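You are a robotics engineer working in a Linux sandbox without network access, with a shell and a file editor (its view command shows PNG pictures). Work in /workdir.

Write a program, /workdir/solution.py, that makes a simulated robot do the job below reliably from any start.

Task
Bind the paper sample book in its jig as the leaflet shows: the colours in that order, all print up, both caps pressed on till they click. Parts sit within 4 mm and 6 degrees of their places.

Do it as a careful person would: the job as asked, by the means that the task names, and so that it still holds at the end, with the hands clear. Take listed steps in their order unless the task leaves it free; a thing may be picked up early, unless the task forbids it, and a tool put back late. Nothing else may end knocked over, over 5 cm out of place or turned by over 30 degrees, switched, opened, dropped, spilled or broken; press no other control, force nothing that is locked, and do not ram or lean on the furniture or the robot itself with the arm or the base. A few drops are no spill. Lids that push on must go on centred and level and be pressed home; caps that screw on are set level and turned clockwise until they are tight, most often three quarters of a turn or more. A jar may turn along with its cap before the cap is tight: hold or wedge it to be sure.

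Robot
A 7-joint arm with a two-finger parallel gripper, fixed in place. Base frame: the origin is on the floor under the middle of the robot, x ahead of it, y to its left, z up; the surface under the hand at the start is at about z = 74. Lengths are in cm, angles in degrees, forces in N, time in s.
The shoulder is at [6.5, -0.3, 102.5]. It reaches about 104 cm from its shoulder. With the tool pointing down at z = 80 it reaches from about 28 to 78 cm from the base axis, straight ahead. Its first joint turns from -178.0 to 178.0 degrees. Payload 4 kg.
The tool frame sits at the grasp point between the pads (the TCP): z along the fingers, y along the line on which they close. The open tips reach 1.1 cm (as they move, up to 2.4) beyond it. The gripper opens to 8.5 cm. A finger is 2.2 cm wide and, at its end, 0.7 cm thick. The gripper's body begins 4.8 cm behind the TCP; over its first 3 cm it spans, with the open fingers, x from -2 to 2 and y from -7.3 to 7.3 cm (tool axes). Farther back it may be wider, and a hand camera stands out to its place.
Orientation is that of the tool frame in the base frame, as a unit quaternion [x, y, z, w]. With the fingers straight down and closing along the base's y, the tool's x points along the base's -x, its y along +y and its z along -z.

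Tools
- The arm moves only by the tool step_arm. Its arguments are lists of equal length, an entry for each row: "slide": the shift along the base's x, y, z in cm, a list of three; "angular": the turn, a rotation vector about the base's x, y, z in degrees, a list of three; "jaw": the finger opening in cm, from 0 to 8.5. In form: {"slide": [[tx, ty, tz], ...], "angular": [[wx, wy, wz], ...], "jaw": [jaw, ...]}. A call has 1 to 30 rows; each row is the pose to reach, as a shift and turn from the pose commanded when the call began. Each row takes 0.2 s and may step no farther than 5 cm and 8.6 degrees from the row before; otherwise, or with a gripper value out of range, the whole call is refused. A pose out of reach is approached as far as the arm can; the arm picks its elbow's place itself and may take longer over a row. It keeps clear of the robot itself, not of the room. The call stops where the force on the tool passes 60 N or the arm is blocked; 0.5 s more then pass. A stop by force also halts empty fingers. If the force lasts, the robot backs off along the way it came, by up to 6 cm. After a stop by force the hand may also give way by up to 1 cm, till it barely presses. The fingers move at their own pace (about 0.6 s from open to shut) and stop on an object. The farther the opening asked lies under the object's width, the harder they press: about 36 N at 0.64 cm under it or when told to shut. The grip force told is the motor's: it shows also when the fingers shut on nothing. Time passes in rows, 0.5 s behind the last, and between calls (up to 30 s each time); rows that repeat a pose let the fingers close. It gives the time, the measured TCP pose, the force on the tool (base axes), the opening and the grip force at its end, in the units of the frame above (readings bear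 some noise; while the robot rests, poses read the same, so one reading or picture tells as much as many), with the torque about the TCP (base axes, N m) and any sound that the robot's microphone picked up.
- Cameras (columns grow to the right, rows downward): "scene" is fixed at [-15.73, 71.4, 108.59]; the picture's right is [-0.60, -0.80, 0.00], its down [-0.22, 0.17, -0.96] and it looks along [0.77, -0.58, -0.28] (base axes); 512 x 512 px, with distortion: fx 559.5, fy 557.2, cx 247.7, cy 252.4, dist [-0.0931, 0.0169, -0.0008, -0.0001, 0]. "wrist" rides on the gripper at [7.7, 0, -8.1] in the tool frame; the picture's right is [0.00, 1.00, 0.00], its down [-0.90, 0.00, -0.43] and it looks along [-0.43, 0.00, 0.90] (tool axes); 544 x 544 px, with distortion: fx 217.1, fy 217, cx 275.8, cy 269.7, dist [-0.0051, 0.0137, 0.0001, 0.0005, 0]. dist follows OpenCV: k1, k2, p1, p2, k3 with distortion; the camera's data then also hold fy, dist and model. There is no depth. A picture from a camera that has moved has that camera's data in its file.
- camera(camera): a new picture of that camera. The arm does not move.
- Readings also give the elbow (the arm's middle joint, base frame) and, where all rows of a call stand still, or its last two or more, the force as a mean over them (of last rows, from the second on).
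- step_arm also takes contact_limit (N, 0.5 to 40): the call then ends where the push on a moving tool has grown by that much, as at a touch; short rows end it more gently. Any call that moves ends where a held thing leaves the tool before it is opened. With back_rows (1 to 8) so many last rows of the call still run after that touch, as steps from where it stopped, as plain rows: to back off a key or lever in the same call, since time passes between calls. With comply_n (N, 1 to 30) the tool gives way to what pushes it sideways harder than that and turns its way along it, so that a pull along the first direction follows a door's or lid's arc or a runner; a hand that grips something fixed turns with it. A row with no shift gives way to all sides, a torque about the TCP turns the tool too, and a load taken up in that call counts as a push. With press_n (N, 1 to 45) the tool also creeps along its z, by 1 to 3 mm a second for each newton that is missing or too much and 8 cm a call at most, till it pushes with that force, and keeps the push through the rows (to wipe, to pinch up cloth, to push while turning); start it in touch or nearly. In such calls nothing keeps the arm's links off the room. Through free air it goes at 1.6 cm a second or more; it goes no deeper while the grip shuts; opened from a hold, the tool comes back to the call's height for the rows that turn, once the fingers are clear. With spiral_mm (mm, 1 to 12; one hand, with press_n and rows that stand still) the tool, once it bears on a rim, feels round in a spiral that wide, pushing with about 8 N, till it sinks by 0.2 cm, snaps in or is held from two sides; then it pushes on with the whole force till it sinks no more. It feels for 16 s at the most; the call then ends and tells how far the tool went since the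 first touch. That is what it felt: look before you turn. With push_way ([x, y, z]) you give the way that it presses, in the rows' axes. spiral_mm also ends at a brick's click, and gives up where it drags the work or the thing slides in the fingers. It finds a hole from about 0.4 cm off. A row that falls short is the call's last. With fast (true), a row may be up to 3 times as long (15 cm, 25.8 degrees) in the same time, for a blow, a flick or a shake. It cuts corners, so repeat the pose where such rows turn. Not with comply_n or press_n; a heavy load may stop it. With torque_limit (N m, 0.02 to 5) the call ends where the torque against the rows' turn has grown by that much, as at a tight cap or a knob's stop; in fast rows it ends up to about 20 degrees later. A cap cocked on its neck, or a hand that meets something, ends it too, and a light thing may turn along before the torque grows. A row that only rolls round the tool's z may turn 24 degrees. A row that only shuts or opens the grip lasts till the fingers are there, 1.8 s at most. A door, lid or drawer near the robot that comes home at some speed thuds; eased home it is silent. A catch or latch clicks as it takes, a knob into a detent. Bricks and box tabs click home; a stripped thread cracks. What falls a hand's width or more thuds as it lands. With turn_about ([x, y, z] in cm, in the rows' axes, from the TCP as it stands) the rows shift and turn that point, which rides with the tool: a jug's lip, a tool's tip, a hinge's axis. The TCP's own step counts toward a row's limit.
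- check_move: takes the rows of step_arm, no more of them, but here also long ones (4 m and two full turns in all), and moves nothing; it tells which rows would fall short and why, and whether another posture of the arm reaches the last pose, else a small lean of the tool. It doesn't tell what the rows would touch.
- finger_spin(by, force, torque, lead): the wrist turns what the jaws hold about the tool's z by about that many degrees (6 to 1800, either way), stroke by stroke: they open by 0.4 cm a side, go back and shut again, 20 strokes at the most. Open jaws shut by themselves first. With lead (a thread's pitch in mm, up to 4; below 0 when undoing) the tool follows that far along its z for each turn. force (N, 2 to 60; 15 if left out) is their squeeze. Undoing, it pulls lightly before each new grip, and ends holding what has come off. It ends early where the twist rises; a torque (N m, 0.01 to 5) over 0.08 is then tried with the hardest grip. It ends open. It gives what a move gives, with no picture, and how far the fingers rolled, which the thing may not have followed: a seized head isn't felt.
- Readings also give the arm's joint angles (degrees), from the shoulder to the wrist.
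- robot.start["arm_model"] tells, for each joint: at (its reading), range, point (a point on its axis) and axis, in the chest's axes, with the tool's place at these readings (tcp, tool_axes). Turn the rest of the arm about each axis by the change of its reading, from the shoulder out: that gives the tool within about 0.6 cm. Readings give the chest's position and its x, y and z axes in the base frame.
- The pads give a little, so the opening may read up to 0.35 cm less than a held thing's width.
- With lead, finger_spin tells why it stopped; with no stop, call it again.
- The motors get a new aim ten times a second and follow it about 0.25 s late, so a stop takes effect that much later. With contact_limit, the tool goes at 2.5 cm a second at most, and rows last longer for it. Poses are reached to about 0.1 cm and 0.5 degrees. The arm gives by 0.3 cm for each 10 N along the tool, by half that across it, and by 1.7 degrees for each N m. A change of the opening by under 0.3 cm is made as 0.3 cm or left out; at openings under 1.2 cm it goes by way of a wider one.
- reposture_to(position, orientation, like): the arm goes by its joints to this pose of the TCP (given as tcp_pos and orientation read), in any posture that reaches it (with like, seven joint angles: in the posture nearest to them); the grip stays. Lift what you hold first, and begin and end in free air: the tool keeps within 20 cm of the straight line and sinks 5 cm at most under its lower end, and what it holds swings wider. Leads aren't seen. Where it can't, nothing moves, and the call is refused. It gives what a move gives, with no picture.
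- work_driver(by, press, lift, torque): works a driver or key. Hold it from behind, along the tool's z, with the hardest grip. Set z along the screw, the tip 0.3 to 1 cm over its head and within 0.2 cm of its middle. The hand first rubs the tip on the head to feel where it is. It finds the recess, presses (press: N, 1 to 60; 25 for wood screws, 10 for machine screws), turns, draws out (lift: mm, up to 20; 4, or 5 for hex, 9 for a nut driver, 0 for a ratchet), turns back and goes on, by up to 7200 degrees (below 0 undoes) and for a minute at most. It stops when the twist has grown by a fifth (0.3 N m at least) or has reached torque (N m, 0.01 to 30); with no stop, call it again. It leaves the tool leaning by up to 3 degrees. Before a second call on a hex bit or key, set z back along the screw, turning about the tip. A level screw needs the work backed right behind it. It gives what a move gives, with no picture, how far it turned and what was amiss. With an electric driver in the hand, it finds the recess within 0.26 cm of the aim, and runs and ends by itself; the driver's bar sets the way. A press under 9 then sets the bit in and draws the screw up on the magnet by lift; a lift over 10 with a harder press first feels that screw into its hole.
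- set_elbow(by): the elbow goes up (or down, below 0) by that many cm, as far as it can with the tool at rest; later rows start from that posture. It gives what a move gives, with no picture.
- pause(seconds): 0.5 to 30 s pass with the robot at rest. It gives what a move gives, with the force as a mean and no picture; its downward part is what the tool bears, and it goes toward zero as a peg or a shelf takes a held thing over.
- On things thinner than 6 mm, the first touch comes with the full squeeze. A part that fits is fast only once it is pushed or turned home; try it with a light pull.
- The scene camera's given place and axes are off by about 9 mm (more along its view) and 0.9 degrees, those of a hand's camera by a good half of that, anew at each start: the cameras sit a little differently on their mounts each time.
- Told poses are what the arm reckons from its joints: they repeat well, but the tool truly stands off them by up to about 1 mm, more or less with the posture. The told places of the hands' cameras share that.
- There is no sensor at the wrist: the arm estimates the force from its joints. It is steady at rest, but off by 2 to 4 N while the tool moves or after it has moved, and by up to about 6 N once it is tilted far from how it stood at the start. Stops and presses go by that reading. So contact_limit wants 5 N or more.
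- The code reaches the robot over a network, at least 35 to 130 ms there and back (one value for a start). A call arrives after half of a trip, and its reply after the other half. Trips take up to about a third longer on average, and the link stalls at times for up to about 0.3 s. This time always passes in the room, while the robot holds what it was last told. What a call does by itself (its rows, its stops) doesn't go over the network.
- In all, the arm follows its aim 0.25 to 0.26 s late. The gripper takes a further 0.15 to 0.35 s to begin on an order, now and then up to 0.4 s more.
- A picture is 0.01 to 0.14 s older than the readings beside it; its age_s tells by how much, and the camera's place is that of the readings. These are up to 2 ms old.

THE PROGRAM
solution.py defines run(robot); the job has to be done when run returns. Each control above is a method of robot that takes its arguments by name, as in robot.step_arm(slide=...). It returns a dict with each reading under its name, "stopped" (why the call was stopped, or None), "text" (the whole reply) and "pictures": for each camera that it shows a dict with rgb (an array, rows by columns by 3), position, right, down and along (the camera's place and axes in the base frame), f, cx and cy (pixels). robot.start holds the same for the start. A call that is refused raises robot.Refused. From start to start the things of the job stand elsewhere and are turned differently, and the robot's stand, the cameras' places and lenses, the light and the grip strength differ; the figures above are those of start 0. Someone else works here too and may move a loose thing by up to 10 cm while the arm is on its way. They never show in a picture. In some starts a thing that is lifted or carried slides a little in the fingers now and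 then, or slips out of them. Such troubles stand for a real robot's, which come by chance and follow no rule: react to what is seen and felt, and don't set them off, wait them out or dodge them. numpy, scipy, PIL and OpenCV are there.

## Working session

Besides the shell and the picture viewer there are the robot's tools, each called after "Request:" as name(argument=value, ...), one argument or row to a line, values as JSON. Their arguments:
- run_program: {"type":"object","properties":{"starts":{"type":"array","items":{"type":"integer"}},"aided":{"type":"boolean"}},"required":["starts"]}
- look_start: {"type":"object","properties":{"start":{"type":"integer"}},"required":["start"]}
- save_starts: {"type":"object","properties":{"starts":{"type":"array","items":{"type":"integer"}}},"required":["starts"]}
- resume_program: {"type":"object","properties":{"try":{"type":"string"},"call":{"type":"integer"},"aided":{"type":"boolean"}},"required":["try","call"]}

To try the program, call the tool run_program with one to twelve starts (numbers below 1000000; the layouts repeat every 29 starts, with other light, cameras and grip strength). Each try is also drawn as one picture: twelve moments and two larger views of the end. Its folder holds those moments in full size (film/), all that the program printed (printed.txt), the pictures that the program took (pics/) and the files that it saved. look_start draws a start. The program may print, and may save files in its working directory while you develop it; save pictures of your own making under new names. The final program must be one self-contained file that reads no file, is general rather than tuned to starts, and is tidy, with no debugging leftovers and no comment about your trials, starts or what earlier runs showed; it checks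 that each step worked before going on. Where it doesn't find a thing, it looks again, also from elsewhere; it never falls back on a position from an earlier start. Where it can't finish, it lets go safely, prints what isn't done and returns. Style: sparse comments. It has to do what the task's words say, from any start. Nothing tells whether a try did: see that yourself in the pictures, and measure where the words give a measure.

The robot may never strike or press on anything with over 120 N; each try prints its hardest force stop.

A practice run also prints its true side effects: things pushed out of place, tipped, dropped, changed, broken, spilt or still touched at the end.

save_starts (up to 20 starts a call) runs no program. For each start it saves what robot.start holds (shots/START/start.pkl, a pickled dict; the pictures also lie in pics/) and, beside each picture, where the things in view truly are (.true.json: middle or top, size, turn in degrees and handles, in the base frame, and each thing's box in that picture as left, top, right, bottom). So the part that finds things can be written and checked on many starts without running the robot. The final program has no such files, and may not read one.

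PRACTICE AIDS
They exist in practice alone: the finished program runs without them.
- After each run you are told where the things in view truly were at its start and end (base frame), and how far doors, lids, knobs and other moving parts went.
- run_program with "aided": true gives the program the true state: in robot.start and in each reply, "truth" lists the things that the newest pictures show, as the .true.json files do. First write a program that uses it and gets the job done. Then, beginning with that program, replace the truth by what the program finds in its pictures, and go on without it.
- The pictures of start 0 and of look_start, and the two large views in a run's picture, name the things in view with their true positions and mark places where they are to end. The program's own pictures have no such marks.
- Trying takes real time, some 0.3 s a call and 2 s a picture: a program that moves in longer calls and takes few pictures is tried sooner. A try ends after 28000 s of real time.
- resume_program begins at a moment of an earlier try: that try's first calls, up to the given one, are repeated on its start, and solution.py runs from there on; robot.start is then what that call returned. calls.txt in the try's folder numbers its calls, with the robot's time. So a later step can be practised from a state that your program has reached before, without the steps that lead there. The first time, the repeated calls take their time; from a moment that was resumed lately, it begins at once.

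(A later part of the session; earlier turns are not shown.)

```bash
cd /workdir && cat src/h_job.py src/z_run.py
```

```text
def tilt_for(held):
    """The tool's tilt that stands the held part's z axis upright."""
    axis = held[1][:, 2]
    return np.degrees(np.arctan2(axis[0], -axis[2]))


def rings(*radii):
    """Level offsets to try one after another, the nearest first."""
    return [np.zeros(3)] + [r * heading(yaw) for n, r in enumerate(radii) for yaw in range(0, 360, 60 // (n + 1))]


class Binder:
    def __init__(self, robot):
        self.arm = Arm(robot)
        self.bench = Bench(self.arm)
        self.part = self.last_held = self.held = self.taken_at = None

    # Handling that all parts share. held is the pose of the part in the tool frame.

    def choose(self, part, options, usable=None):
        """The cheapest of the (cost, tool pose) options that is clear and in reach, and the opening for it."""
        ways = [(0, 0.5, part.openings[0]), (1, 0.3, part.openings[1]), (3, 0.1, part.openings[1])]
        ways += [(9, -0.15, part.openings[1])] * part.in_hand
        ways = [(*way, hand_points(way[2], part.width)) for way in ways]
        options = [(cost, tool, np.linalg.norm(self.arm.wrist(*tool)) - REACH) for cost, tool in options]
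        options = [(cost + 2 * max(stretch + 1.3, 0) + way[0], tool, way)
                   for cost, tool, stretch in options if stretch < 0.5 for way in ways]
        for _, tool, (_, margin, opening, hand) in cheapest_first(options):
            above = self.arm.drawn_in(at_height(tool[0], self.bench.safe_z + 1), tool[1]), tool[1]
            if (self.bench.free(tool, hand, margin, but=part)
                    and all(self.arm.reaches(*pose) for pose in (tool, raised(tool, 1.5), above))
                    and (usable is None or usable(compose(inverse(tool), part.pose)))):
                return tool, opening
        return None

    def pick(self, part, plan):
        """Takes the part as plan() says, looking at it again on the way down."""
        arm, bench = self.arm, self.bench
        for _ in range(3):
            choice, before = plan(), part.pose
            if not choice:
                raise Trouble('there is no way to grip it')
            grip = part.firm(compose(inverse(before), choice[0]))
            way = before[1][:, 2] if isinstance(part, Leaf) else UP
            arm.travel(choice[0][0] + 7 * way, choice[0][1], bench.safe_z, jaw=choice[1])
            self.confirm(part, (6, 3, 1.5))
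            if gap(before[0], part.pose[0]) < 0.4:
                break
        clearance = way * (4 if isinstance(part, Post) else 2.5)
        p, R = compose(part.pose, grip)
        arm.move(p + clearance, R)
        self.confirm(part, (3, 1.5))
        p, R = compose(part.pose, grip)
        arm.move(p + clearance, R)
        arm.move(p, pace=0.5, contact_limit=8)
        if (arm.pose[0] - p) @ way > 0.25:
            bench.obstacles += [(Plate(0.5, 0.5, 0), (spot(arm.pose, 0, y, tip_reach(arm.opening)), np.eye(3)))
                                for y in (-arm.opening / 2 - 0.35, arm.opening / 2 + 0.35)]
            raise Trouble('something is in the way of the fingers')
        arm.grip(part.squeeze)
        if abs(arm.opening - part.width) > 0.4:
            arm.grip(choice[1])
            raise Trouble('the fingers missed it')
        self.part, self.taken_at, part.in_hand = part, part.pose, True
        self.held = part.gripped(compose(inverse(arm.pose), part.pose))
        arm.rise(arm.p[2] + 2, pace=1)

    def confirm(self, part, spans):
        """Measures the part in a new picture."""
        view = self.bench.look()
        if isinstance(part, Cap) and view.hides(circle(part.pose[0], view.R, 0.5)[0]).any():
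            return
        pose, share = part.fit([view], part.pose, part.sway, spans)
        if share < part.least_share:
            starts = [(part.pose[0] + offset, part.pose[1]) for offset in rings(0.4)]
            pose, share = best_of(part.fit([view], start, part.sway, spans) for start in starts)
        print('confirm', part.name, pose[0], pose[0] - part.pose[0], turn_of(pose[1] @ part.pose[1].T), round(share, 2))
        if share < part.least_share:
            raise Trouble('it is not where it was')
        part.pose = pose
        if isinstance(part, Leaf) and part.tint is None:
            part.tint, part.contrast = tint_of(view, pose), print_contrast(view, pose)

    def watch_held(self, view=None):
        """Measures how the part sits in the fingers."""
        part, view = self.part, view or self.bench.look()
        if abs(self.arm.opening - part.width) > 0.4:
            raise Trouble('it slipped out of the fingers')
        pivot = spot(view.tool, z=tip_reach(part.width) - 0.7), turn([0, 0, tool_yaw(view.tool[1])])
        local = compose(inverse(pivot), compose(view.tool, self.held))

        def refit(ahead, down, pitch):
            start = compose(pivot, compose((np.array([ahead, 0, -down]), turn([0, pitch, 0])), local))
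            return part.fit([view], start, part.play, (4, 3, 2, 1.5, 1.5), frame=pivot)

        pose, share = refit(0, 0, 0)
        if share < 0.8 and part.slides:
            best = best_of(refit(*slide) for slide in part.slides)
            print('  searched', round(share, 2), round(best[1], 2))
            pose, share = best if best[1] > share + 0.08 else (pose, share)
        held = compose(inverse(view.tool), pose)
        print('held', part.name, held[0], held[0] - self.held[0], turn_of(held[1] @ self.held[1].T), round(share, 2))
        if share > 0.45:
            self.held = held

    def carry(self, tool, spare=0.0):
        """Travels to the tool pose, high enough for all of the held part to pass over the posts."""
        corners = self.held[0] + self.part.corners @ self.held[1].T
        hang = max(-(corners @ R[2]).min() for R in (self.arm.R, tool[1]))
        self.arm.travel(*tool, max(self.bench.safe_z, self.bench.tip_z + hang + 2) + spare)

    def feel_height(self, point, yaw, rest):
        """Learns how deep the part sits in the fingers by standing it on the point; its origin is then rest higher."""
        arm = self.arm
        arm.move(*self.upright_at(point + (rest + 1.4) * UP, yaw))
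        if not arm.touch(arm.p[2] - 2.4):
            raise Trouble('it meets nothing beneath it')
        print('felt', compose(arm.pose, self.held)[0] - point - rest * UP)
        self.held = self.held[0] + (point[2] + rest - compose(arm.pose, self.held)[0][2]) * arm.pose[1][2], self.held[1]
        arm.rise(arm.p[2] + 0.3)

    def tool_for(self, pose):
        return compose(pose, inverse(self.held))

    def upright_at(self, point, yaw):
        """The tool pose that stands the held part upright with its origin at the point."""
        return grip_at(point, tool_axes(yaw, tilt_for(self.held)), self.held[0])

    def stances(self, held, point):
        """(cost, tool pose) for the yaws at which the hand may stand a part upright at the point."""
        if not -40 < tilt_for(held) < 66:
            return []
        azimuth, spare = self.arm.azimuth(point), 0.2 if self.part else 1
        options = [(abs(swing) / 120, grip_at(point, tool_axes(azimuth + swing, tilt_for(held)), held[0]))
                   for swing in range(-165, 181, 15)]
        return [(cost, tool) for cost, tool in options if self.arm.within(*raised(tool, 3), spare)]

    def clear_of_tray(self, tool, part):
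        return raised(tool, max(self.bench.tray_z + 0.1 - fingertip_z(tool, part.width), 0))

    def let_go(self):
        part, self.last_held, self.part = self.part, self.part, None
        part.pose, part.in_hand = compose(self.arm.pose, self.held), False

    def release(self, opening):
        self.let_go()
        self.arm.grip(opening)
        self.arm.rise(self.arm.p[2] + 3, pace=1)

    def set_down(self, choice):
        """Sets the held post or cap down at the chosen tool pose and looks how it has come to lie."""
        arm, part = self.arm, self.part
        if not choice:
            raise Trouble('there is no place to set it down')
        self.carry(raised(choice[0], 1.5))
        arm.touch(choice[0][0][2] - 0.4)
        self.release(choice[1])
        self.bench.locate(part)

    def push_down(self, points, yaws, part, lowest):
        """Brings the shut fingertips down on one of the points until they meet something. Tells at what height."""
        arm, hand = self.arm, hand_points(0, 0)
        options = [(abs(wrap(yaw - arm.azimuth(point))) / 120 + tilt / 5 + gap(point, points[0]), point,
                    grip_at(point, tool_axes(yaw, tilt), pad_middle(tilt, 0, 0)))
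                   for point, yaw, tilt in product(points, yaws, (0, 10, 20))]
        options = [(cost + 10 * (not self.bench.free(tool, hand, 0.1, but=part)), point, tool)
                   for cost, point, tool in options if arm.reaches(*raised(tool, 1.5))]
        if not options:
            raise Trouble('there is no way to press on it')
        _, point, tool = min(options, key=lambda option: option[0])
        arm.travel(*raised(tool, 1.5), self.bench.safe_z + 0.6, jaw=0)
        arm.touch(tool[0][2] + lowest - point[2], pace=0.3, force=10)
        return point[2] + arm.pose[0][2] - tool[0][2]

    def drag(self, part):
        """Draws a part that the fingers cannot get round towards open ground, with their tips on its top."""
        arm, bench = self.arm, self.bench
        ground, outward = min(bench.ground(part.pose[0]), bench.tray_z), heading(arm.azimuth(part.pose[0]))
        low, high = part.corners[0] - 1.2, part.corners[-1] + 1.2
        around = [at_height(spot(part.pose, *(low + (high - low) * shares)), ground + 0.5)
                  for shares in product(np.linspace(0, 1, 4), repeat=3)]

        def crowding(way):
            places = [p + reach * way for p in around for reach in (1.5, 3, 5)]
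            steps = np.mean([bench.ground(p) != ground for p in places])
            things = np.mean([not bench.free(level(p), np.zeros((1, 3)), 0, but=part) for p in places])
            return 0.05 * way @ outward + 3 * steps + things

        way = min((heading(yaw) for yaw in range(0, 360, 30)), key=crowding)
        self.push_down([part.top + ahead * way for ahead in (0, 0.4)], range(0, 360, 30), part, ground)
        for stroke in range(3 if isinstance(part, Leaf) else 1):
            if stroke:
                arm.rise(arm.p[2] + 0.6)
                arm.touch(arm.p[2] - 3, force=8)
            arm.move(arm.p - 0.25 * UP)
            arm.move(arm.p + 1.8 * way, pace=0.4)
        arm.rise(bench.safe_z, pace=1.5)
        bench.locate(part)

    def free_up(self, part, plan):
        for _ in range(3):
            if not plan():
                self.drag(part)

    # Posts

    def post_stance(self, post, held, number):
        bench = self.bench
        line = yaw_of(bench.socket(0) - bench.socket(1))
        return self.choose(post, [(cost + 20 * (abs(np.cos(np.radians(tool_yaw(tool[1]) - line))) > 0.75), tool)
                                  for cost, tool in self.stances(held, bench.socket(number) - SOCKET_DEPTH * UP)])

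    def post_parking(self, post, plan):
        """A tool pose that lays the held post on a free patch of the tray, from where plan() can take it."""
        arm, bench, held = self.arm, self.bench, self.held
        tilt = min(wrap(tilt_for(held) + np.array([93, -93])), key=abs)
        body = held[0] + np.outer(np.linspace(0, POST_LENGTH, 9), held[1][:, 2])
        places, options = on_plate(bench.tray, np.linspace(-35, 35, 29), np.linspace(-12.5, 12.5, 11)), []
        for p, swing in product(places, range(0, 360, 30)):
            tool = grip_at(p + (HEAD_RADIUS + 0.1) * UP, tool_axes(arm.azimuth(p) + swing, tilt), held[0])
            cost = angle_between(tool[1] @ held[1][:, 2], -heading(arm.azimuth(p))) / 40
            cost += abs(gap(p, arm.kinematics.shoulder) - 64) / 8
            if (cost < 4 and arm.within(*tool) and covers(TRAY, bench.tray, spot(tool, *body[-1]), -2.5)
                    and bench.free(raised(tool, -0.2), body, 2, but=post)):
                options.append((cost, tool))
        for _, tool in cheapest_first(options)[:100]:
            choice, post.pose = self.choose(post, [(0, self.clear_of_tray(tool, post))]), compose(tool, held)
            if choice and plan():
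                return choice
        return None

    def set_post(self, post):
        arm, bench, number = self.arm, self.bench, self.bench.posts.index(post)

        def plan():
            return self.choose(post, post.grips(arm.azimuth(post.pose[0]), (62, 55, 69, -30, -37)),
                               lambda held: self.post_stance(post, held, number))

        def any_grip():
            return self.choose(post, post.grips(arm.azimuth(post.pose[0]), (0, 15, 30, -15, 45, -30, 58)))

        if not post.standing:
            self.free_up(post, any_grip)
        if not post.standing and not plan():
            self.pick(post, any_grip)
            self.set_down(self.post_parking(post, plan))
        self.pick(post, plan)
        choice = self.post_stance(post, self.held, number)
        if not choice:
            raise Trouble('there is no way to stand the post in its socket')
        yaw, opening = tool_yaw(choice[0][1]), choice[1]
        beside = min((spot(bench.jig, HOLE_X + x, HOLES[number, 1]) for x in (-2, 2)), key=lambda p: p @ heading(yaw))
        self.carry(self.upright_at(beside + 2 * UP, yaw))
        view = bench.look()
        self.watch_held(view)
        bench.track_jig([view])
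        self.feel_height(beside, yaw, 0)
        view = bench.look()
        self.watch_held(view)
        bench.track_jig([view])
        for offset in rings(0.09, 0.18):
            tool = self.upright_at(bench.socket(number) + offset + 0.25 * UP, yaw)
            arm.rise(tool[0][2])
            arm.settle(*tool, self.held[0])
            arm.touch(tool[0][2] - SOCKET_DEPTH - 0.7, pace=0.15)
            print('insert', offset, arm.pose[0][2] - tool[0][2] + 0.25)
            if arm.pose[0][2] < tool[0][2] - SOCKET_DEPTH - 0.05:
                break
        else:
            raise Trouble('the post does not go into its socket')
        self.release(opening)
        bench.check_sockets(bench.locate_jig())
        if not post.fitted:
            raise Trouble('the post does not stand in its socket')

    def track_tips(self, view, radius=0.35):
        """Measures where the posts' tips are. Tells which of them showed."""
        found = [find_tip(view, tip, radius) for tip in self.bench.tips]
        for post, tip in zip(self.bench.posts, found):
            if tip is not None:
                post.pose = tip - POST_LENGTH * UP, np.eye(3)
        return [tip is not None for tip in found]

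    # Leaves

    def over_posts(self, leaf, z):
        """The leaf's pose with its holes over the tips and its underside at z, as square to the jig as they allow."""
        tips = self.bench.tips
        yaw = yaw_of(tips[0] - tips[1]) - 90
        R = turn([0, 0, yaw + np.clip(wrap(yaw_of(self.bench.jig[1][:, 0]) - yaw), -1.5, 1.5)])
        return at_height(tips.mean(0) - HOLE_X * R[:, 0], z + leaf.plate.height), R
< truncated lines 294-361 >
...re is no place to lay the {leaf.name} leaf down')
        pose = compose(choice[0], self.held)
        self.carry(self.tool_for(raised(pose, 2)), spare=2.5)
        self.watch_held()
        self.arm.move(*self.tool_for(raised(pose, 1)))
        self.arm.touch(self.arm.p[2] - 1.6)
        self.release(choice[1])
        leaf.pose = raised(pose, -0.1)
        if pose[0][2] > self.bench.tray_z + RAIL.height + leaf.plate.height + 0.4:
            self.bench.locate(leaf)

    def thread(self, leaf):
        """Brings the held leaf over the posts and down to the book."""
        arm, bench = self.arm, self.bench
        entered = bench.tip_z - leaf.plate.height - 0.1

        def lower(z, offset, **options):
            now = spot(compose(arm.pose, self.held), HOLE_X)[2] - leaf.plate.height
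            p, R = self.tool_for(self.over_posts(leaf, now))
            arm.settle(p + offset, R, spot(self.held, HOLE_X))
            arm.touch(arm.p[2] + z - now, **options)
            print('lower', z, offset, arm.pose[0][2] - (p[2] + z - now))
            return arm.pose[0][2] < p[2] + z - now + 0.15

        for attempt, offset in enumerate([np.zeros(3)] + rings(0.1)):
            pose = self.over_posts(leaf, bench.tip_z + 1.5)
            tool = self.tool_for((spot(pose, -2.4), pose[1]))
            if attempt:
                arm.rise(tool[0][2], pace=1)
                arm.move(arm.drawn_in(*tool), tool[1])
            else:
                self.carry(tool)
            view = bench.look()
            self.watch_held(view)
            bench.track_jig([view])
            if not all(self.track_tips(view)) and attempt > 1:
                raise Trouble('the posts are not where they were')
            arm.move(*self.tool_for(self.over_posts(leaf, bench.tip_z + 1.0)))
            arm.move(*self.tool_for(self.over_posts(leaf, bench.tip_z + 0.3)))
            through = lower(entered, offset, pace=0.15)
            view = bench.look()
            self.watch_held(view)
            underside = spot(compose(arm.pose, self.held), HOLE_X)[2] - leaf.plate.height
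            if through and underside < entered + 0.25:
                self.track_tips(view, 0.2)
                break
        else:
            raise Trouble(f'the {leaf.name} leaf does not go over the posts')
        overhang = underside - fingertip_z(arm.pose, leaf.width)
        astray = at_height(bench.jig[0] - self.over_posts(leaf, 0)[0], 0)
        for offset in [astray * min(1, 0.08 / np.linalg.norm(astray))] + rings(0.08):
            if lower(bench.book_z + max(overhang, 0) + 0.05, offset, pace=0.5, force=8):
                break
        self.release(leaf.openings[0])

    def hang(self, leaf, views):
        """How far above its place the leaf's holes are on the posts, or None if it is not on them."""
        bench = self.bench
        flat, fits = self.over_posts(leaf, bench.book_z), []
        for lift in np.arange(0, bench.tip_z - bench.book_z, 0.6):
            for pitch in {0, min(np.degrees(lift / 12.3), 12)}:
                R = flat[1] @ turn([0, -pitch, 0])
                start = spot(flat, HOLE_X, 0, lift) - HOLE_X * R[:, 0], R
                fits.append(leaf.fit(views, start, (0.1, 0.1, 0.3, 1, 3, 2), (3, 1.5)))
        pose, share = max(fits, key=lambda found: found[1] + 0.1 * (found is fits[0]))
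        print('hang', leaf.name, np.round([f[1] for f in fits], 2), spot(pose, HOLE_X) - spot(flat, HOLE_X), turn_of(pose[1] @ flat[1].T))
        uppermost = [leaf] + [other for other in bench.leaves if other.fitted][-1:]
        shown = [min(uppermost, key=lambda other: tint_distance(tint, other.tint))
                 for view in views for tint in border_tints(view, pose)]
        print('  shown', shown.count(leaf), len(shown))
        return spot(pose, HOLE_X)[2] - flat[0][2] if share > 0.64 and shown.count(leaf) > 0.84 * len(shown) else None

    def seat(self, leaf):
        """Makes sure that the leaf lies flat on the book, and pushes it down where it hangs on the posts."""
        arm, bench = self.arm, self.bench
        leaf.pose = self.over_posts(leaf, bench.book_z)
        arm.rise(bench.safe_z)
        lift = self.hang(leaf, [bench.look()])
        if lift is None:
            raise Trouble(f'the {leaf.name} leaf is not on the posts')
        if lift > 0.3:
            yaw, top = yaw_of(leaf.pose[1][:, 0]), leaf.pose[0][2]
            by_the_holes = at_height(spot(leaf.pose, HOLE_X - 1.8), bench.tip_z)
            reached = self.push_down([by_the_holes], (yaw, yaw + 180), leaf, top - 0.5)
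            print('pushed', reached - top)
            arm.rise(bench.safe_z, pace=1)
            if reached > top + 0.3:
                raise Trouble(f'the {leaf.name} leaf does not go down the posts')
        leaf.fitted = True

    # Caps

    def cap_stance(self, cap, held, number):
        post = self.bench.posts[number]
        options = self.stances(held, at_height(post.pose[0], self.bench.tip_z + 0.05))
        pose, post.pose = post.pose, None
        choice = self.choose(cap, options)
        post.pose = pose
        return choice

    def cap_parking(self, cap, held, leans):
        """A tool pose that sets the held cap down between two rails, its axis at one of the leans from upright."""
        arm, bench = self.arm, self.bench
        by_its_ends = abs(held[1][1, 2]) > 0.7
        tilts = [0] if by_its_ends else [tilt for tilt in wrap(tilt_for(held) + np.array(leans)) if -40 < tilt < 65]
        options = []
        for tilt, (p, R), swing in product(tilts, bench.slots, range(0, 360, 45)):
            yaw, azimuth = yaw_of(R[:, 0]) + swing, arm.azimuth(p)
            tool = grip_at(at_height(p, bench.tray_z + CAP_RADIUS - 0.1), tool_axes(yaw, tilt), held[0])
            dome_outward = max(tool[1] @ held[1][:, 2] @ heading(azimuth), 0)
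            cost = abs(gap(p, arm.kinematics.shoulder) - 55) / 10 + abs(wrap(yaw - azimuth)) / 90 + 2 * dome_outward
            options.append((cost, self.clear_of_tray(tool, cap)))
        return self.choose(cap, options)

    def restage_cap(self, cap):
        """Turns the cap a quarter towards upright or, where the hand cannot, takes it to a better place."""
        def plan():
            grips = cap.grips(self.arm.azimuth(cap.pose[0]), tilts, any_way)
            return self.choose(cap, grips, lambda held: self.cap_parking(cap, held, leans))

        lean = 90 * round(angle_between(cap.pose[1][:, 2], UP) / 90)
        tilts, leans, any_way = (55, -35, 60, -30), (lean - 90, 90 - lean), False
        if not lean or not plan():
            tilts, leans, any_way = (0, 12, 24, 36, 48, 60, -15, -30), (lean, -lean), True
        if plan():
            self.pick(cap, plan)
            self.set_down(self.cap_parking(cap, self.held, leans))
        else:
            self.drag(cap)

    def fit_cap(self, cap):
        arm, number = self.arm, self.bench.caps.index(cap)

        def plan():
            return self.choose(cap, cap.grips(arm.azimuth(cap.pose[0]), (0, 12, 24, 36, 48)),
                               lambda held: self.cap_stance(cap, held, number))

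        if not self.on_post(cap):
            for _ in range(5):
                if cap.upright and plan():
                    break
                self.restage_cap(cap)
            self.pick(cap, plan)
            arm.clicked = False
            self.put_on(cap, number)
        self.press_home(cap)

    def on_post(self, cap):
        """Whether the cap, last seen at its post, sits on it."""
        tip = self.bench.tips[self.bench.caps.index(cap)]
        return np.linalg.norm(cap.pose[0] - tip) < 0.8

    def put_on(self, cap, number):
        """Slips the held cap over the end of the post and lets go of it."""
        arm, bench = self.arm, self.bench
        choice = self.cap_stance(cap, self.held, number)
        if not choice:
            raise Trouble('there is no way to bring the cap to its post')
        yaw, opening = tool_yaw(choice[0][1]), choice[1]
        tip = bench.tips[number]
        self.carry(self.upright_at(tip + 2.2 * UP - 1.2 * heading(yaw), yaw), spare=0.5)
        (seen, _), share = fit_pose([bench.look()], stub_outline, (tip - 0.2 * UP, np.eye(3)),
                                    (0.15, 0.15, 1e-3, 1e-2, 1e-2, 1e-2), (4, 2, 1.5), channel=by_hue_first)
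        print('stub', seen - tip, share)
        tip = at_height(seen, tip[2]) if share > 0.5 else tip
        other = bench.tips[1 - number]
        aside = max((tip + 0.6 * heading(yaw + side) for side in (-90, 90)), key=lambda p: gap(p, other))
        self.feel_height(aside, yaw, CAP_HEIGHT / 2)
        self.watch_held()
        for offset in [np.zeros(3)] + rings(0.12, 0.24):
            tool = self.upright_at(tip + offset + (CAP_HEIGHT / 2 + 0.3) * UP, yaw)
            arm.rise(tool[0][2])
            arm.settle(*tool, self.held[0])
            arm.touch(arm.p[2] - 1.4, pace=0.15, force=9)
            print('cap on', compose(arm.pose, self.held)[0] - tip)
            if compose(arm.pose, self.held)[0][2] < bench.tip_z + 0.3:
                break
        else:
            raise Trouble('the cap does not go over the post')
        self.release(opening)
        cap.pose = tip, np.eye(3)
        self.confirm(cap, (4, 2, 1.5))

    def press_home(self, cap):
        arm, bench = self.arm, self.bench
        self.push_down([at_height(cap.pose[0], bench.tip_z + 0.7)], range(0, 360, 30), cap, bench.tip_z)
        print('cap top', arm.pose[0], arm.clicked)
        for force in (20, 30, 40, 40):
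            if not arm.clicked:
                arm.press(force)
                print('pressed', force, arm.clicked, arm.pose[0])
        arm.rise(bench.safe_z + 1, pace=1)
        if not arm.clicked:
            raise Trouble('the cap does not click')
        cap.fitted = True

    # The job

    def square_book(self):
        """Pressing on the caps may shear the pile: takes its top between the fingers and draws it back over the jig."""
        arm, bench, board = self.arm, self.bench, self.bench.leaves[-1]
        for tries_left in (2, 1, 0):
            view = bench.view_of(board.pose[0], 30)
            bench.track_jig([view])
            board.pose, share = fit_plate([view], BOARD, board.pose, LEVEL, (5, 3, 1.5), holes=False)
            home = at_height(bench.jig[0], board.pose[0][2]), bench.jig[1]
            print('square', spot(inverse(home), *board.pose[0]), turn_of(board.pose[1] @ home[1].T), share)
            if share < 0.5:
                raise Trouble('the title board does not show on the book')
            if gap(home[0], board.pose[0]) < (0.18 if tries_left else 0.4):
                return
            tools = (raised(tool, -1) for _, tool in cheapest_first(board.grips((0, 180), (0, 12, 24, 36))))
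            tool = next((tool for tool in tools if arm.reaches(*raised(tool, 4), spare=1)), None)
            if not tool or not tries_left:
                raise Trouble('the book does not sit square in the jig')
            arm.travel(*raised(tool, 4), bench.safe_z + 1, jaw=board.openings[0])
            if not arm.touch(tool[0][2], pace=0.5, force=8):
                arm.grip(board.squeeze)
                arm.settle(*compose(home, compose(inverse(board.pose), tool)), np.zeros(3))
                arm.grip(board.openings[0])
            arm.rise(bench.safe_z + 1, pace=1.5)

    def see_to(self, part):
        if not part.sure:
            self.bench.locate(part)
        {Post: self.set_post, Leaf: self.lay_leaf, Cap: self.fit_cap}[type(part)](part)

    def in_place(self, part, views):
        """The pose of a leaf or cap that was lost from the hand, if it has come to sit on the posts."""
        bench = self.bench
        if part is not self.last_held:
            return None
        if isinstance(part, Leaf):
            lift = self.hang(part, views)
            return None if lift is None else self.over_posts(part, bench.book_z + lift)
        tip = bench.tips[bench.caps.index(part)]
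        pose, share = part.fit(bench.views_of(tip, 15), level(tip), (0.1, 0.1, 0.2, 3, 3, 1e-2), (4, 2, 1.5))
        print('cap in place', pose[0] - tip, share)
        return pose if share > 0.65 else None

    def clear_hand(self):
        """Puts back what the fingers still hold and takes the hand out of the way."""
        arm, part = self.arm, self.part
        with suppress(Trouble):
            if part:
                arm.move(hold=2)
            if part and abs(arm.opening - part.width) < 0.4:
                tool = self.tool_for(self.taken_at)
                self.carry(raised(tool, 2), spare=2.5)
                arm.touch(tool[0][2] - 0.3)
                self.release(part.openings[1])
        if self.part:
            self.let_go()
            arm.grip(part.openings[1])
        elif arm.opening > arm.jaw + 0.3:
            arm.grip(min(arm.opening + 1, 8.5))
        arm.withdraw(self.bench.safe_z + 1)

    def recover(self, part):
        """After a mishap the jig is looked at, and the part has to be found anew unless it sits there."""
        bench = self.bench
        self.clear_hand()
        part.hint, part.pose, part.sure = part.pose or part.hint, None, False
        views = bench.locate_jig()
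        if isinstance(part, Post):
            return bench.check_sockets(views)
        part.pose = self.in_place(part, views)
        part.sure = part.pose is not None
        if part is bench.leaves[0] and not part.sure:
            # Until the first board is on, a post can be knocked out, and the fallen board may hide that.
            bench.locate(part)
            if covers(part.plate, part.pose, bench.tips.mean(0), 5):
                self.restage_leaf(part, flip=False)
                views = bench.locate_jig()
            bench.check_sockets(views)

    def bind(self):
        bench = self.bench
        bench.survey()
        bench.locate_jig()
        failures, troubled = dict.fromkeys(bench.parts, 0), None
        while part := troubled or next((part for part in bench.parts if not part.fitted), None):
            try:
                if troubled:
                    self.recover(part)
                else:
                    self.see_to(part)
                    print('=== done', part.name)
                troubled = None
            except (Trouble, ValueError) as trouble:
                say(f'{part.name}: {trouble}')
                failures[part], troubled = failures[part] + 1, part
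                if failures[part] == ATTEMPTS:
                    raise
        self.square_book()
        self.arm.withdraw(bench.safe_z + 8)


def run(robot):
    binder = Binder(robot)
    try:
        binder.bind()
    except Exception as error:
        with suppress(Exception):
            binder.clear_hand()
        undone = ', '.join(part.name for part in binder.bench.parts if not part.fitted) or 'squaring the book'
        say(f'Gave up: {error}. Not done: {undone}.')
    else:
        say('The book is bound.')
```

```bash
cd /workdir && ls runs/039_start121 && cut -c1-200 runs/039_start121/log.txt 2>/dev/null | head -80; head -40 src/a_head.py
```

```text
calls.txt
film
film.png
log.txt
pics
printed.txt
snap_001.pkl
snap_002.pkl
snap_003.pkl
snap_004.pkl
snap_005.pkl
snap_006.pkl
snap_007.pkl
snap_008.pkl
snap_009.pkl
snap_010.pkl
snap_011.pkl
snap_012.pkl
snap_013.pkl
snap_014.pkl
snap_015.pkl
snap_016.pkl
snap_017.pkl
snap_018.pkl
snap_019.pkl
snap_020.pkl
snap_021.pkl
snap_022.pkl
snap_023.pkl
snap_024.pkl
snap_025.pkl
snap_026.pkl
snap_027.pkl
snap_028.pkl
snap_029.pkl
snap_030.pkl
snap_031.pkl
snap_032.pkl
snap_033.pkl
snap_034.pkl
snap_035.pkl
snap_036.pkl
snap_037.pkl
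snap_038.pkl
snap_039.pkl
snap_040.pkl
snap_041.pkl
snap_042.pkl
snap_043.pkl
snap_044.pkl
snap_045.pkl
snap_046.pkl
snap_047.pkl
snap_048.pkl
snap_049.pkl
snap_050.pkl
snap_051.pkl
snap_052.pkl
snap_053.pkl
snap_054.pkl
solution.py
state.pkl
[1] step  269.4 [50.76, 46.73, 86.45] yaw -33.6 tilt 37.8 F [0.6, 0.4, 0.6] M [0.24, 0.13, 0.01] w 8.46 0.1 q11,67  
grey: resumed
[2] step  270.6 [50.73, 46.68, 89.44] yaw -33.6 tilt 37.8 F [-0.5, 2.3, 0.6] M [-0.04, 0.21, -0.1] w 8.46 0.0 q11,70  
[3] step  271.6 [50.75, 46.8, 88.47] yaw -33.7 tilt 38.4 F [1.1, -0.4, 0.5] M [0.28, 0.34, -0.03] w 8.46 0.1 q11,69  
[4] step  272.6 [50.75, 46.74, 86.36] yaw -33.6 tilt 38.4 F [1.4, 1.0, 2.0] M [0.23, 0.38, -0.18] w 8.46 0.0 q11,67  
[5] snap 1
[6] step  273.9 [50.78, 46.77, 88.45] yaw -33.7 tilt 38.4 F [1.7, 0.1, 0.2] M [0.21, 0.41, -0.06] w 8.46 0.1 q11,69  
[7] step  276.9 [54.7, 35.8, 90.33] yaw 36.5 tilt 15.3 F [2.2, 0.5, 1.5] M [0.09, 0.4, -0.02] w 8.46 0.1 q8,44  
[8] snap 2
[9] step  280.1 [63.97, 28.73, 88.48] yaw 106.5 tilt 38.2 F [2.4, -0.8, 1.4] M [-0.08, 0.4, 0.11] w 8.46 0.1 q6,69  
[10] step  281.1 [63.95, 28.77, 86.38] yaw 106.5 tilt 38.1 F [0.8, 0.7, 2.2] M [-0.28, 0.2, 0.04] w 8.46 0.1 q7,67  
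[11] snap 3
jig share [ 0.01  0.   -0.04] [0.73 0.73]
hang grey [0.28 0.25 0.28 0.27 0.25 0.31 0.28 0.31 0.28 0.27 0.29 0.31 0.28 0.31 0.31 0.36 0.33 0.32 0.33 0.33 0.29 0.28 0.26] [ 0.02  0.05 -0.08] [-0.19  0.41  0.19]
  shown 72 72
[12] step  282.8 [63.95, 28.79, 88.47] yaw 106.4 tilt 38.1 F [2.0, 0.7, 0.4] M [-0.09, 0.4, 0.07] w 8.46 0.0 q6,69  
[13] step  288.9 [48.7, 47.71, 92.93] yaw -27.8 tilt 38.1 F [2.1, 2.0, 1.0] M [0.05, 0.43, -0.21] w 8.46 0.0 q4,67  
[14] step  289.9 [45.38, 47.01, 93.1] yaw -33.3 tilt 38.0 F [0.7, 0.2, 0.5] M [0.2, 0.26, -0.04] w 8.46 0.1 q3,72  
[15] snap 4
[16] step  293.1 [51.62, 33.95, 97.79] yaw 36.7 tilt 15.2 F [0.3, -0.1, 0.8] M [0.2, 0.26, -0.07] w 8.46 0.1 q-3,52  
[17] snap 5
[18] step  297.0 [62.32, 24.23, 93.09] yaw 106.7 tilt 38.1 F [2.1, 0.1, 1.4] M [0.04, 0.29, 0.13] w 8.46 0.0 q-14,73  
[19] snap 6
leaf share grey 0.72 [73.73 17.57 74.53] [ 0.22 -0.2   0.96]
[20] step  328.6 [71.48, 19.53, 88.41] yaw -41.7 tilt -3.6 F [1.0, 0.4, 1.8] M [0.01, 0.38, -0.01] w 8.46 0.1 q-17,90  
[21] step  329.6 [71.5, 19.51, 88.25] yaw -41.6 tilt -3.6 F [1.1, -0.8, 1.0] M [0.2, 0.4, 0.03] w 8.46 0.0 q-17,90  
[22] snap 7
verified 0.39 ('grey', np.float64(0.2757205930710494))
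[23] step  331.8 [71.5, 19.54, 88.41] yaw -41.6 tilt -3.6 F [-0.2, -0.1, 0.4] M [0.06, 0.16, -0.02] w 8.46 0.0 q-17,90  
[24] step  336.0 [23.98, 38.67, 103.17] yaw 64.9 tilt 26.1 F [1.7, 0.4, -0.9] M [0.15, 0.42, -0.14] w 8.46 0.1 q0,38  
[25] snap 8
[26] step  337.9 [36.11, 30.12, 103.14] yaw 44.9 tilt 26.2 F [0.7, 1.7, 1.5] M [-0.18, 0.34, -0.23] w 8.46 0.1 q0,38  
[27] snap 9
[28] step  339.9 [44.65, 18.03, 103.16] yaw 25.2 tilt 26.1 F [0.6, 2.5, -0.2] M [-0.19, 0.36, -0.23] w 8.46 0.1 q-1,38  
[29] snap 10
[30] step  341.8 [48.47, 3.68, 103.14] yaw 4.8 tilt 26.3 F [0.4, 2.6, -0.7] M [-0.17, 0.21, -0.14] w 8.46 0.1 q0,38  
[31] snap 11
[32] step  343.9 [47.07, -11.08, 103.12] yaw -15.2 tilt 26.1 F [2.9, 1.6, -0.7] M [-0.03, 0.48, -0.18] w 8.46 0.1 q0,38  
[33] snap 12
[34] step  345.7 [40.99, -2.96, 99.77] yaw -5.1 tilt 18.3 F [3.4, -1.0, 0.0] M [0.33, 0.54, 0.11] w 8.46 0.0 q2,42  
[35] snap 13
[36] step  347.6 [39.04, 12.05, 99.74] yaw 19.9 tilt 18.0 F [1.3, -0.7, -0.2] M [0.2, 0.27, -0.02] w 8.46 0.1 q0,42  
[37] snap 14
[38] step  349.5 [30.84, 24.92, 99.74] yaw 44.9 tilt 17.9 F [2.2, 0.5, 0.3] M [0.09, 0.29, -0.06] w 8.46 0.2 q0,42  
[39] snap 15
[40] step  351.6 [18.0, 33.11, 99.72] yaw 70.1 tilt 18.0 F [1.6, -0.2, 1.8] M [0.08, 0.35, 0.01] w 8.46 0.1 q-1,42  
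[41] snap 16
[42] step  357.3 [64.72, -4.8, 95.1] yaw -4.8 tilt 39.4 F [0.5, 1.1, -0.1] M [0.02, 0.26, -0.22] w 8.46 0.0 q-9,6  
[43] step  358.7 [65.88, -14.88, 94.67] yaw -14.1 tilt 42.1 F [1.1, 2.5, 0.1] M [-0.11, 0.26, -0.27] w 8.46 0.0 q-9,2  
[44] snap 17
[45] step  360.6 [67.67, -2.12, 94.6] yaw -2.0 tilt 42.0 F [1.5, 0.5, -0.5] M [0.03, 0.2, -0.1] w 8.46 0.1 q-8,2  
[46] snap 18
[47] step  362.5 [66.74, 10.78, 94.63] yaw 9.8 tilt 42.0 F [1.5, 1.8, -0.1] M [0.01, 0.34, -0.18] w 8.46 0.0 q-8,2  
[48] snap 19
[49] step  364.5 [61.42, 27.14, 94.65] yaw 26.0 tilt 42.0 F [0.9, 1.8, -1.2] M [0.02, 0.07, -0.26] w 8.46 0.1 q-7,2  
[50] snap 20
[51] step  366.4 [51.81, 41.27, 94.6] yaw 42.0 tilt 42.2 F [2.8, 1.7, -0.8] M [-0.06, 0.38, -0.04] w 8.46 0.1 q-6,2  
[52] snap 21
[53] step  369.1 [38.75, 52.31, 94.63] yaw 57.8 tilt 42.2 F [1.9, 1.5, -0.2] M [-0.05, 0.31, -0.12] w 8.46 0.2 q-5,2  
[54] snap 22
[55] step  376.4 [51.53, 23.97, 91.41] yaw -58.3 tilt 37.8 F [0.6, 0.4, 0.7] M [0.18, 0.37, -0.08] w 8.46 0.1 q-27,67  
[56] snap 23
[57] step  379.6 [51.64, 9.42, 96.11] yaw 11.7 tilt 15.5 F [1.7, 0.6, -0.4] M [0.0, 0.37, -0.07] w 8.46 0.0 q-23,45  
[58] snap 24
[59] step  382.9 [57.32, -3.95, 91.39] yaw 81.5 tilt 38.3 F [1.5, 1.4, 1.1] M [-0.08, 0.36, 0.0] w 8.46 0.0 q-34,70  
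[60] snap 25
leaf share grey 0.65 [75.91 13.83 77.36] [0.29 0.28 0.91]
[61] step  414.4 [72.97, 11.05, 90.75] yaw 43.7 tilt 0.8 F [2.3, 0.1, 0.7] M [0.08, 0.39, 0.11] w 8.46 0.0 q-16,86  
[62] snap 26
verified 0.4 ('grey', np.float64(0.3798491282182791))
[63] step  420.4 [51.49, 23.97, 91.45] yaw -58.1 tilt 38.4 F [1.7, 0.4, 0.1] M [0.19, 0.38, -0.02] w 8.46 0.1 q-13,63  
[64] snap 27
[65] step  423.6 [51.73, 9.45, 96.1] yaw 11.5 tilt 15.3 F [1.2, -1.2, 0.3] M [0.19, 0.4, -0.08] w 8.46 0.1 q-13,43  
[66] snap 28
[67] step  426.9 [57.34, -3.96, 91.34] yaw 81.8 tilt 38.2 F [0.9, 1.0, 0.6] M [-0.17, 0.18, -0.07] w 8.46 0.0 q-25,66  
[68] snap 29
leaf share grey 0.68 [77.71 11.74 76.42] [0.04 0.05 1.  ]
[69] step  458.2 [71.05, 10.63, 88.71] yaw 9.4 tilt 12.8 F [0.0, 0.2, 0.7] M [0.07, 0.12, -0.04] w 8.46 0.1 q-18,54  
[70] snap 30
verified 0.55 ('grey', np.float64(0.3955303951020775))
"""Binds the paper sample book: posts into the jig, ten leaves over them, two caps on top.

Lengths are in cm, angles in degrees. A pose is a pair (position, rotation matrix).
"""
from contextlib import suppress
from dataclasses import dataclass
from itertools import product

import cv2
import numpy as np
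from scipy.ndimage import gaussian_filter1d
from scipy.optimize import least_squares
from scipy.spatial.transform import Rotation

# The leaflet's order, from the bottom up, with each leaf's colour beside the tray's wood.
LEAVES = {
    'grey': (0.85, 0.88, 0.97), 'purple': (0.86, 0.66, 1.31), 'blue': (0.55, 0.91, 1.56),
    'green': (0.55, 1.04, 0.72), 'yellow': (1.33, 1.38, 0.67), 'orange': (1.29, 0.92, 0.51),
    'red': (1.21, 0.46, 0.49), 'pink': (1.34, 0.98, 1.32), 'white': (1.42, 1.56, 1.84),
    'black': (0.39, 0.42, 0.49)}
WOOD = np.array([1.12, 1.0, 0.83])

BENCH_Z = 74.0
HOLE_X, HOLE_Y = 5.55, 1.7
POST_LENGTH, POST_RADIUS, TIP_RADIUS = 7.6, 0.3, 0.2
HEAD_RADIUS, HEAD_HEIGHT = 0.8, 0.6
CAP_RADIUS, CAP_HEIGHT = 0.8, 1.2
CAMERA_AT = np.array([7.7, 0.0, -8.1])
UP = np.array([0.0, 0.0, 1.0])
ATTEMPTS = 10


@dataclass(frozen=True)
class Plate:
    """A box with its origin in the middle of its top; its two holes, if any, are at the +x end."""
    length: float
    width: float
    height: float
    hole: float = 0.0
    round: bool = False
```

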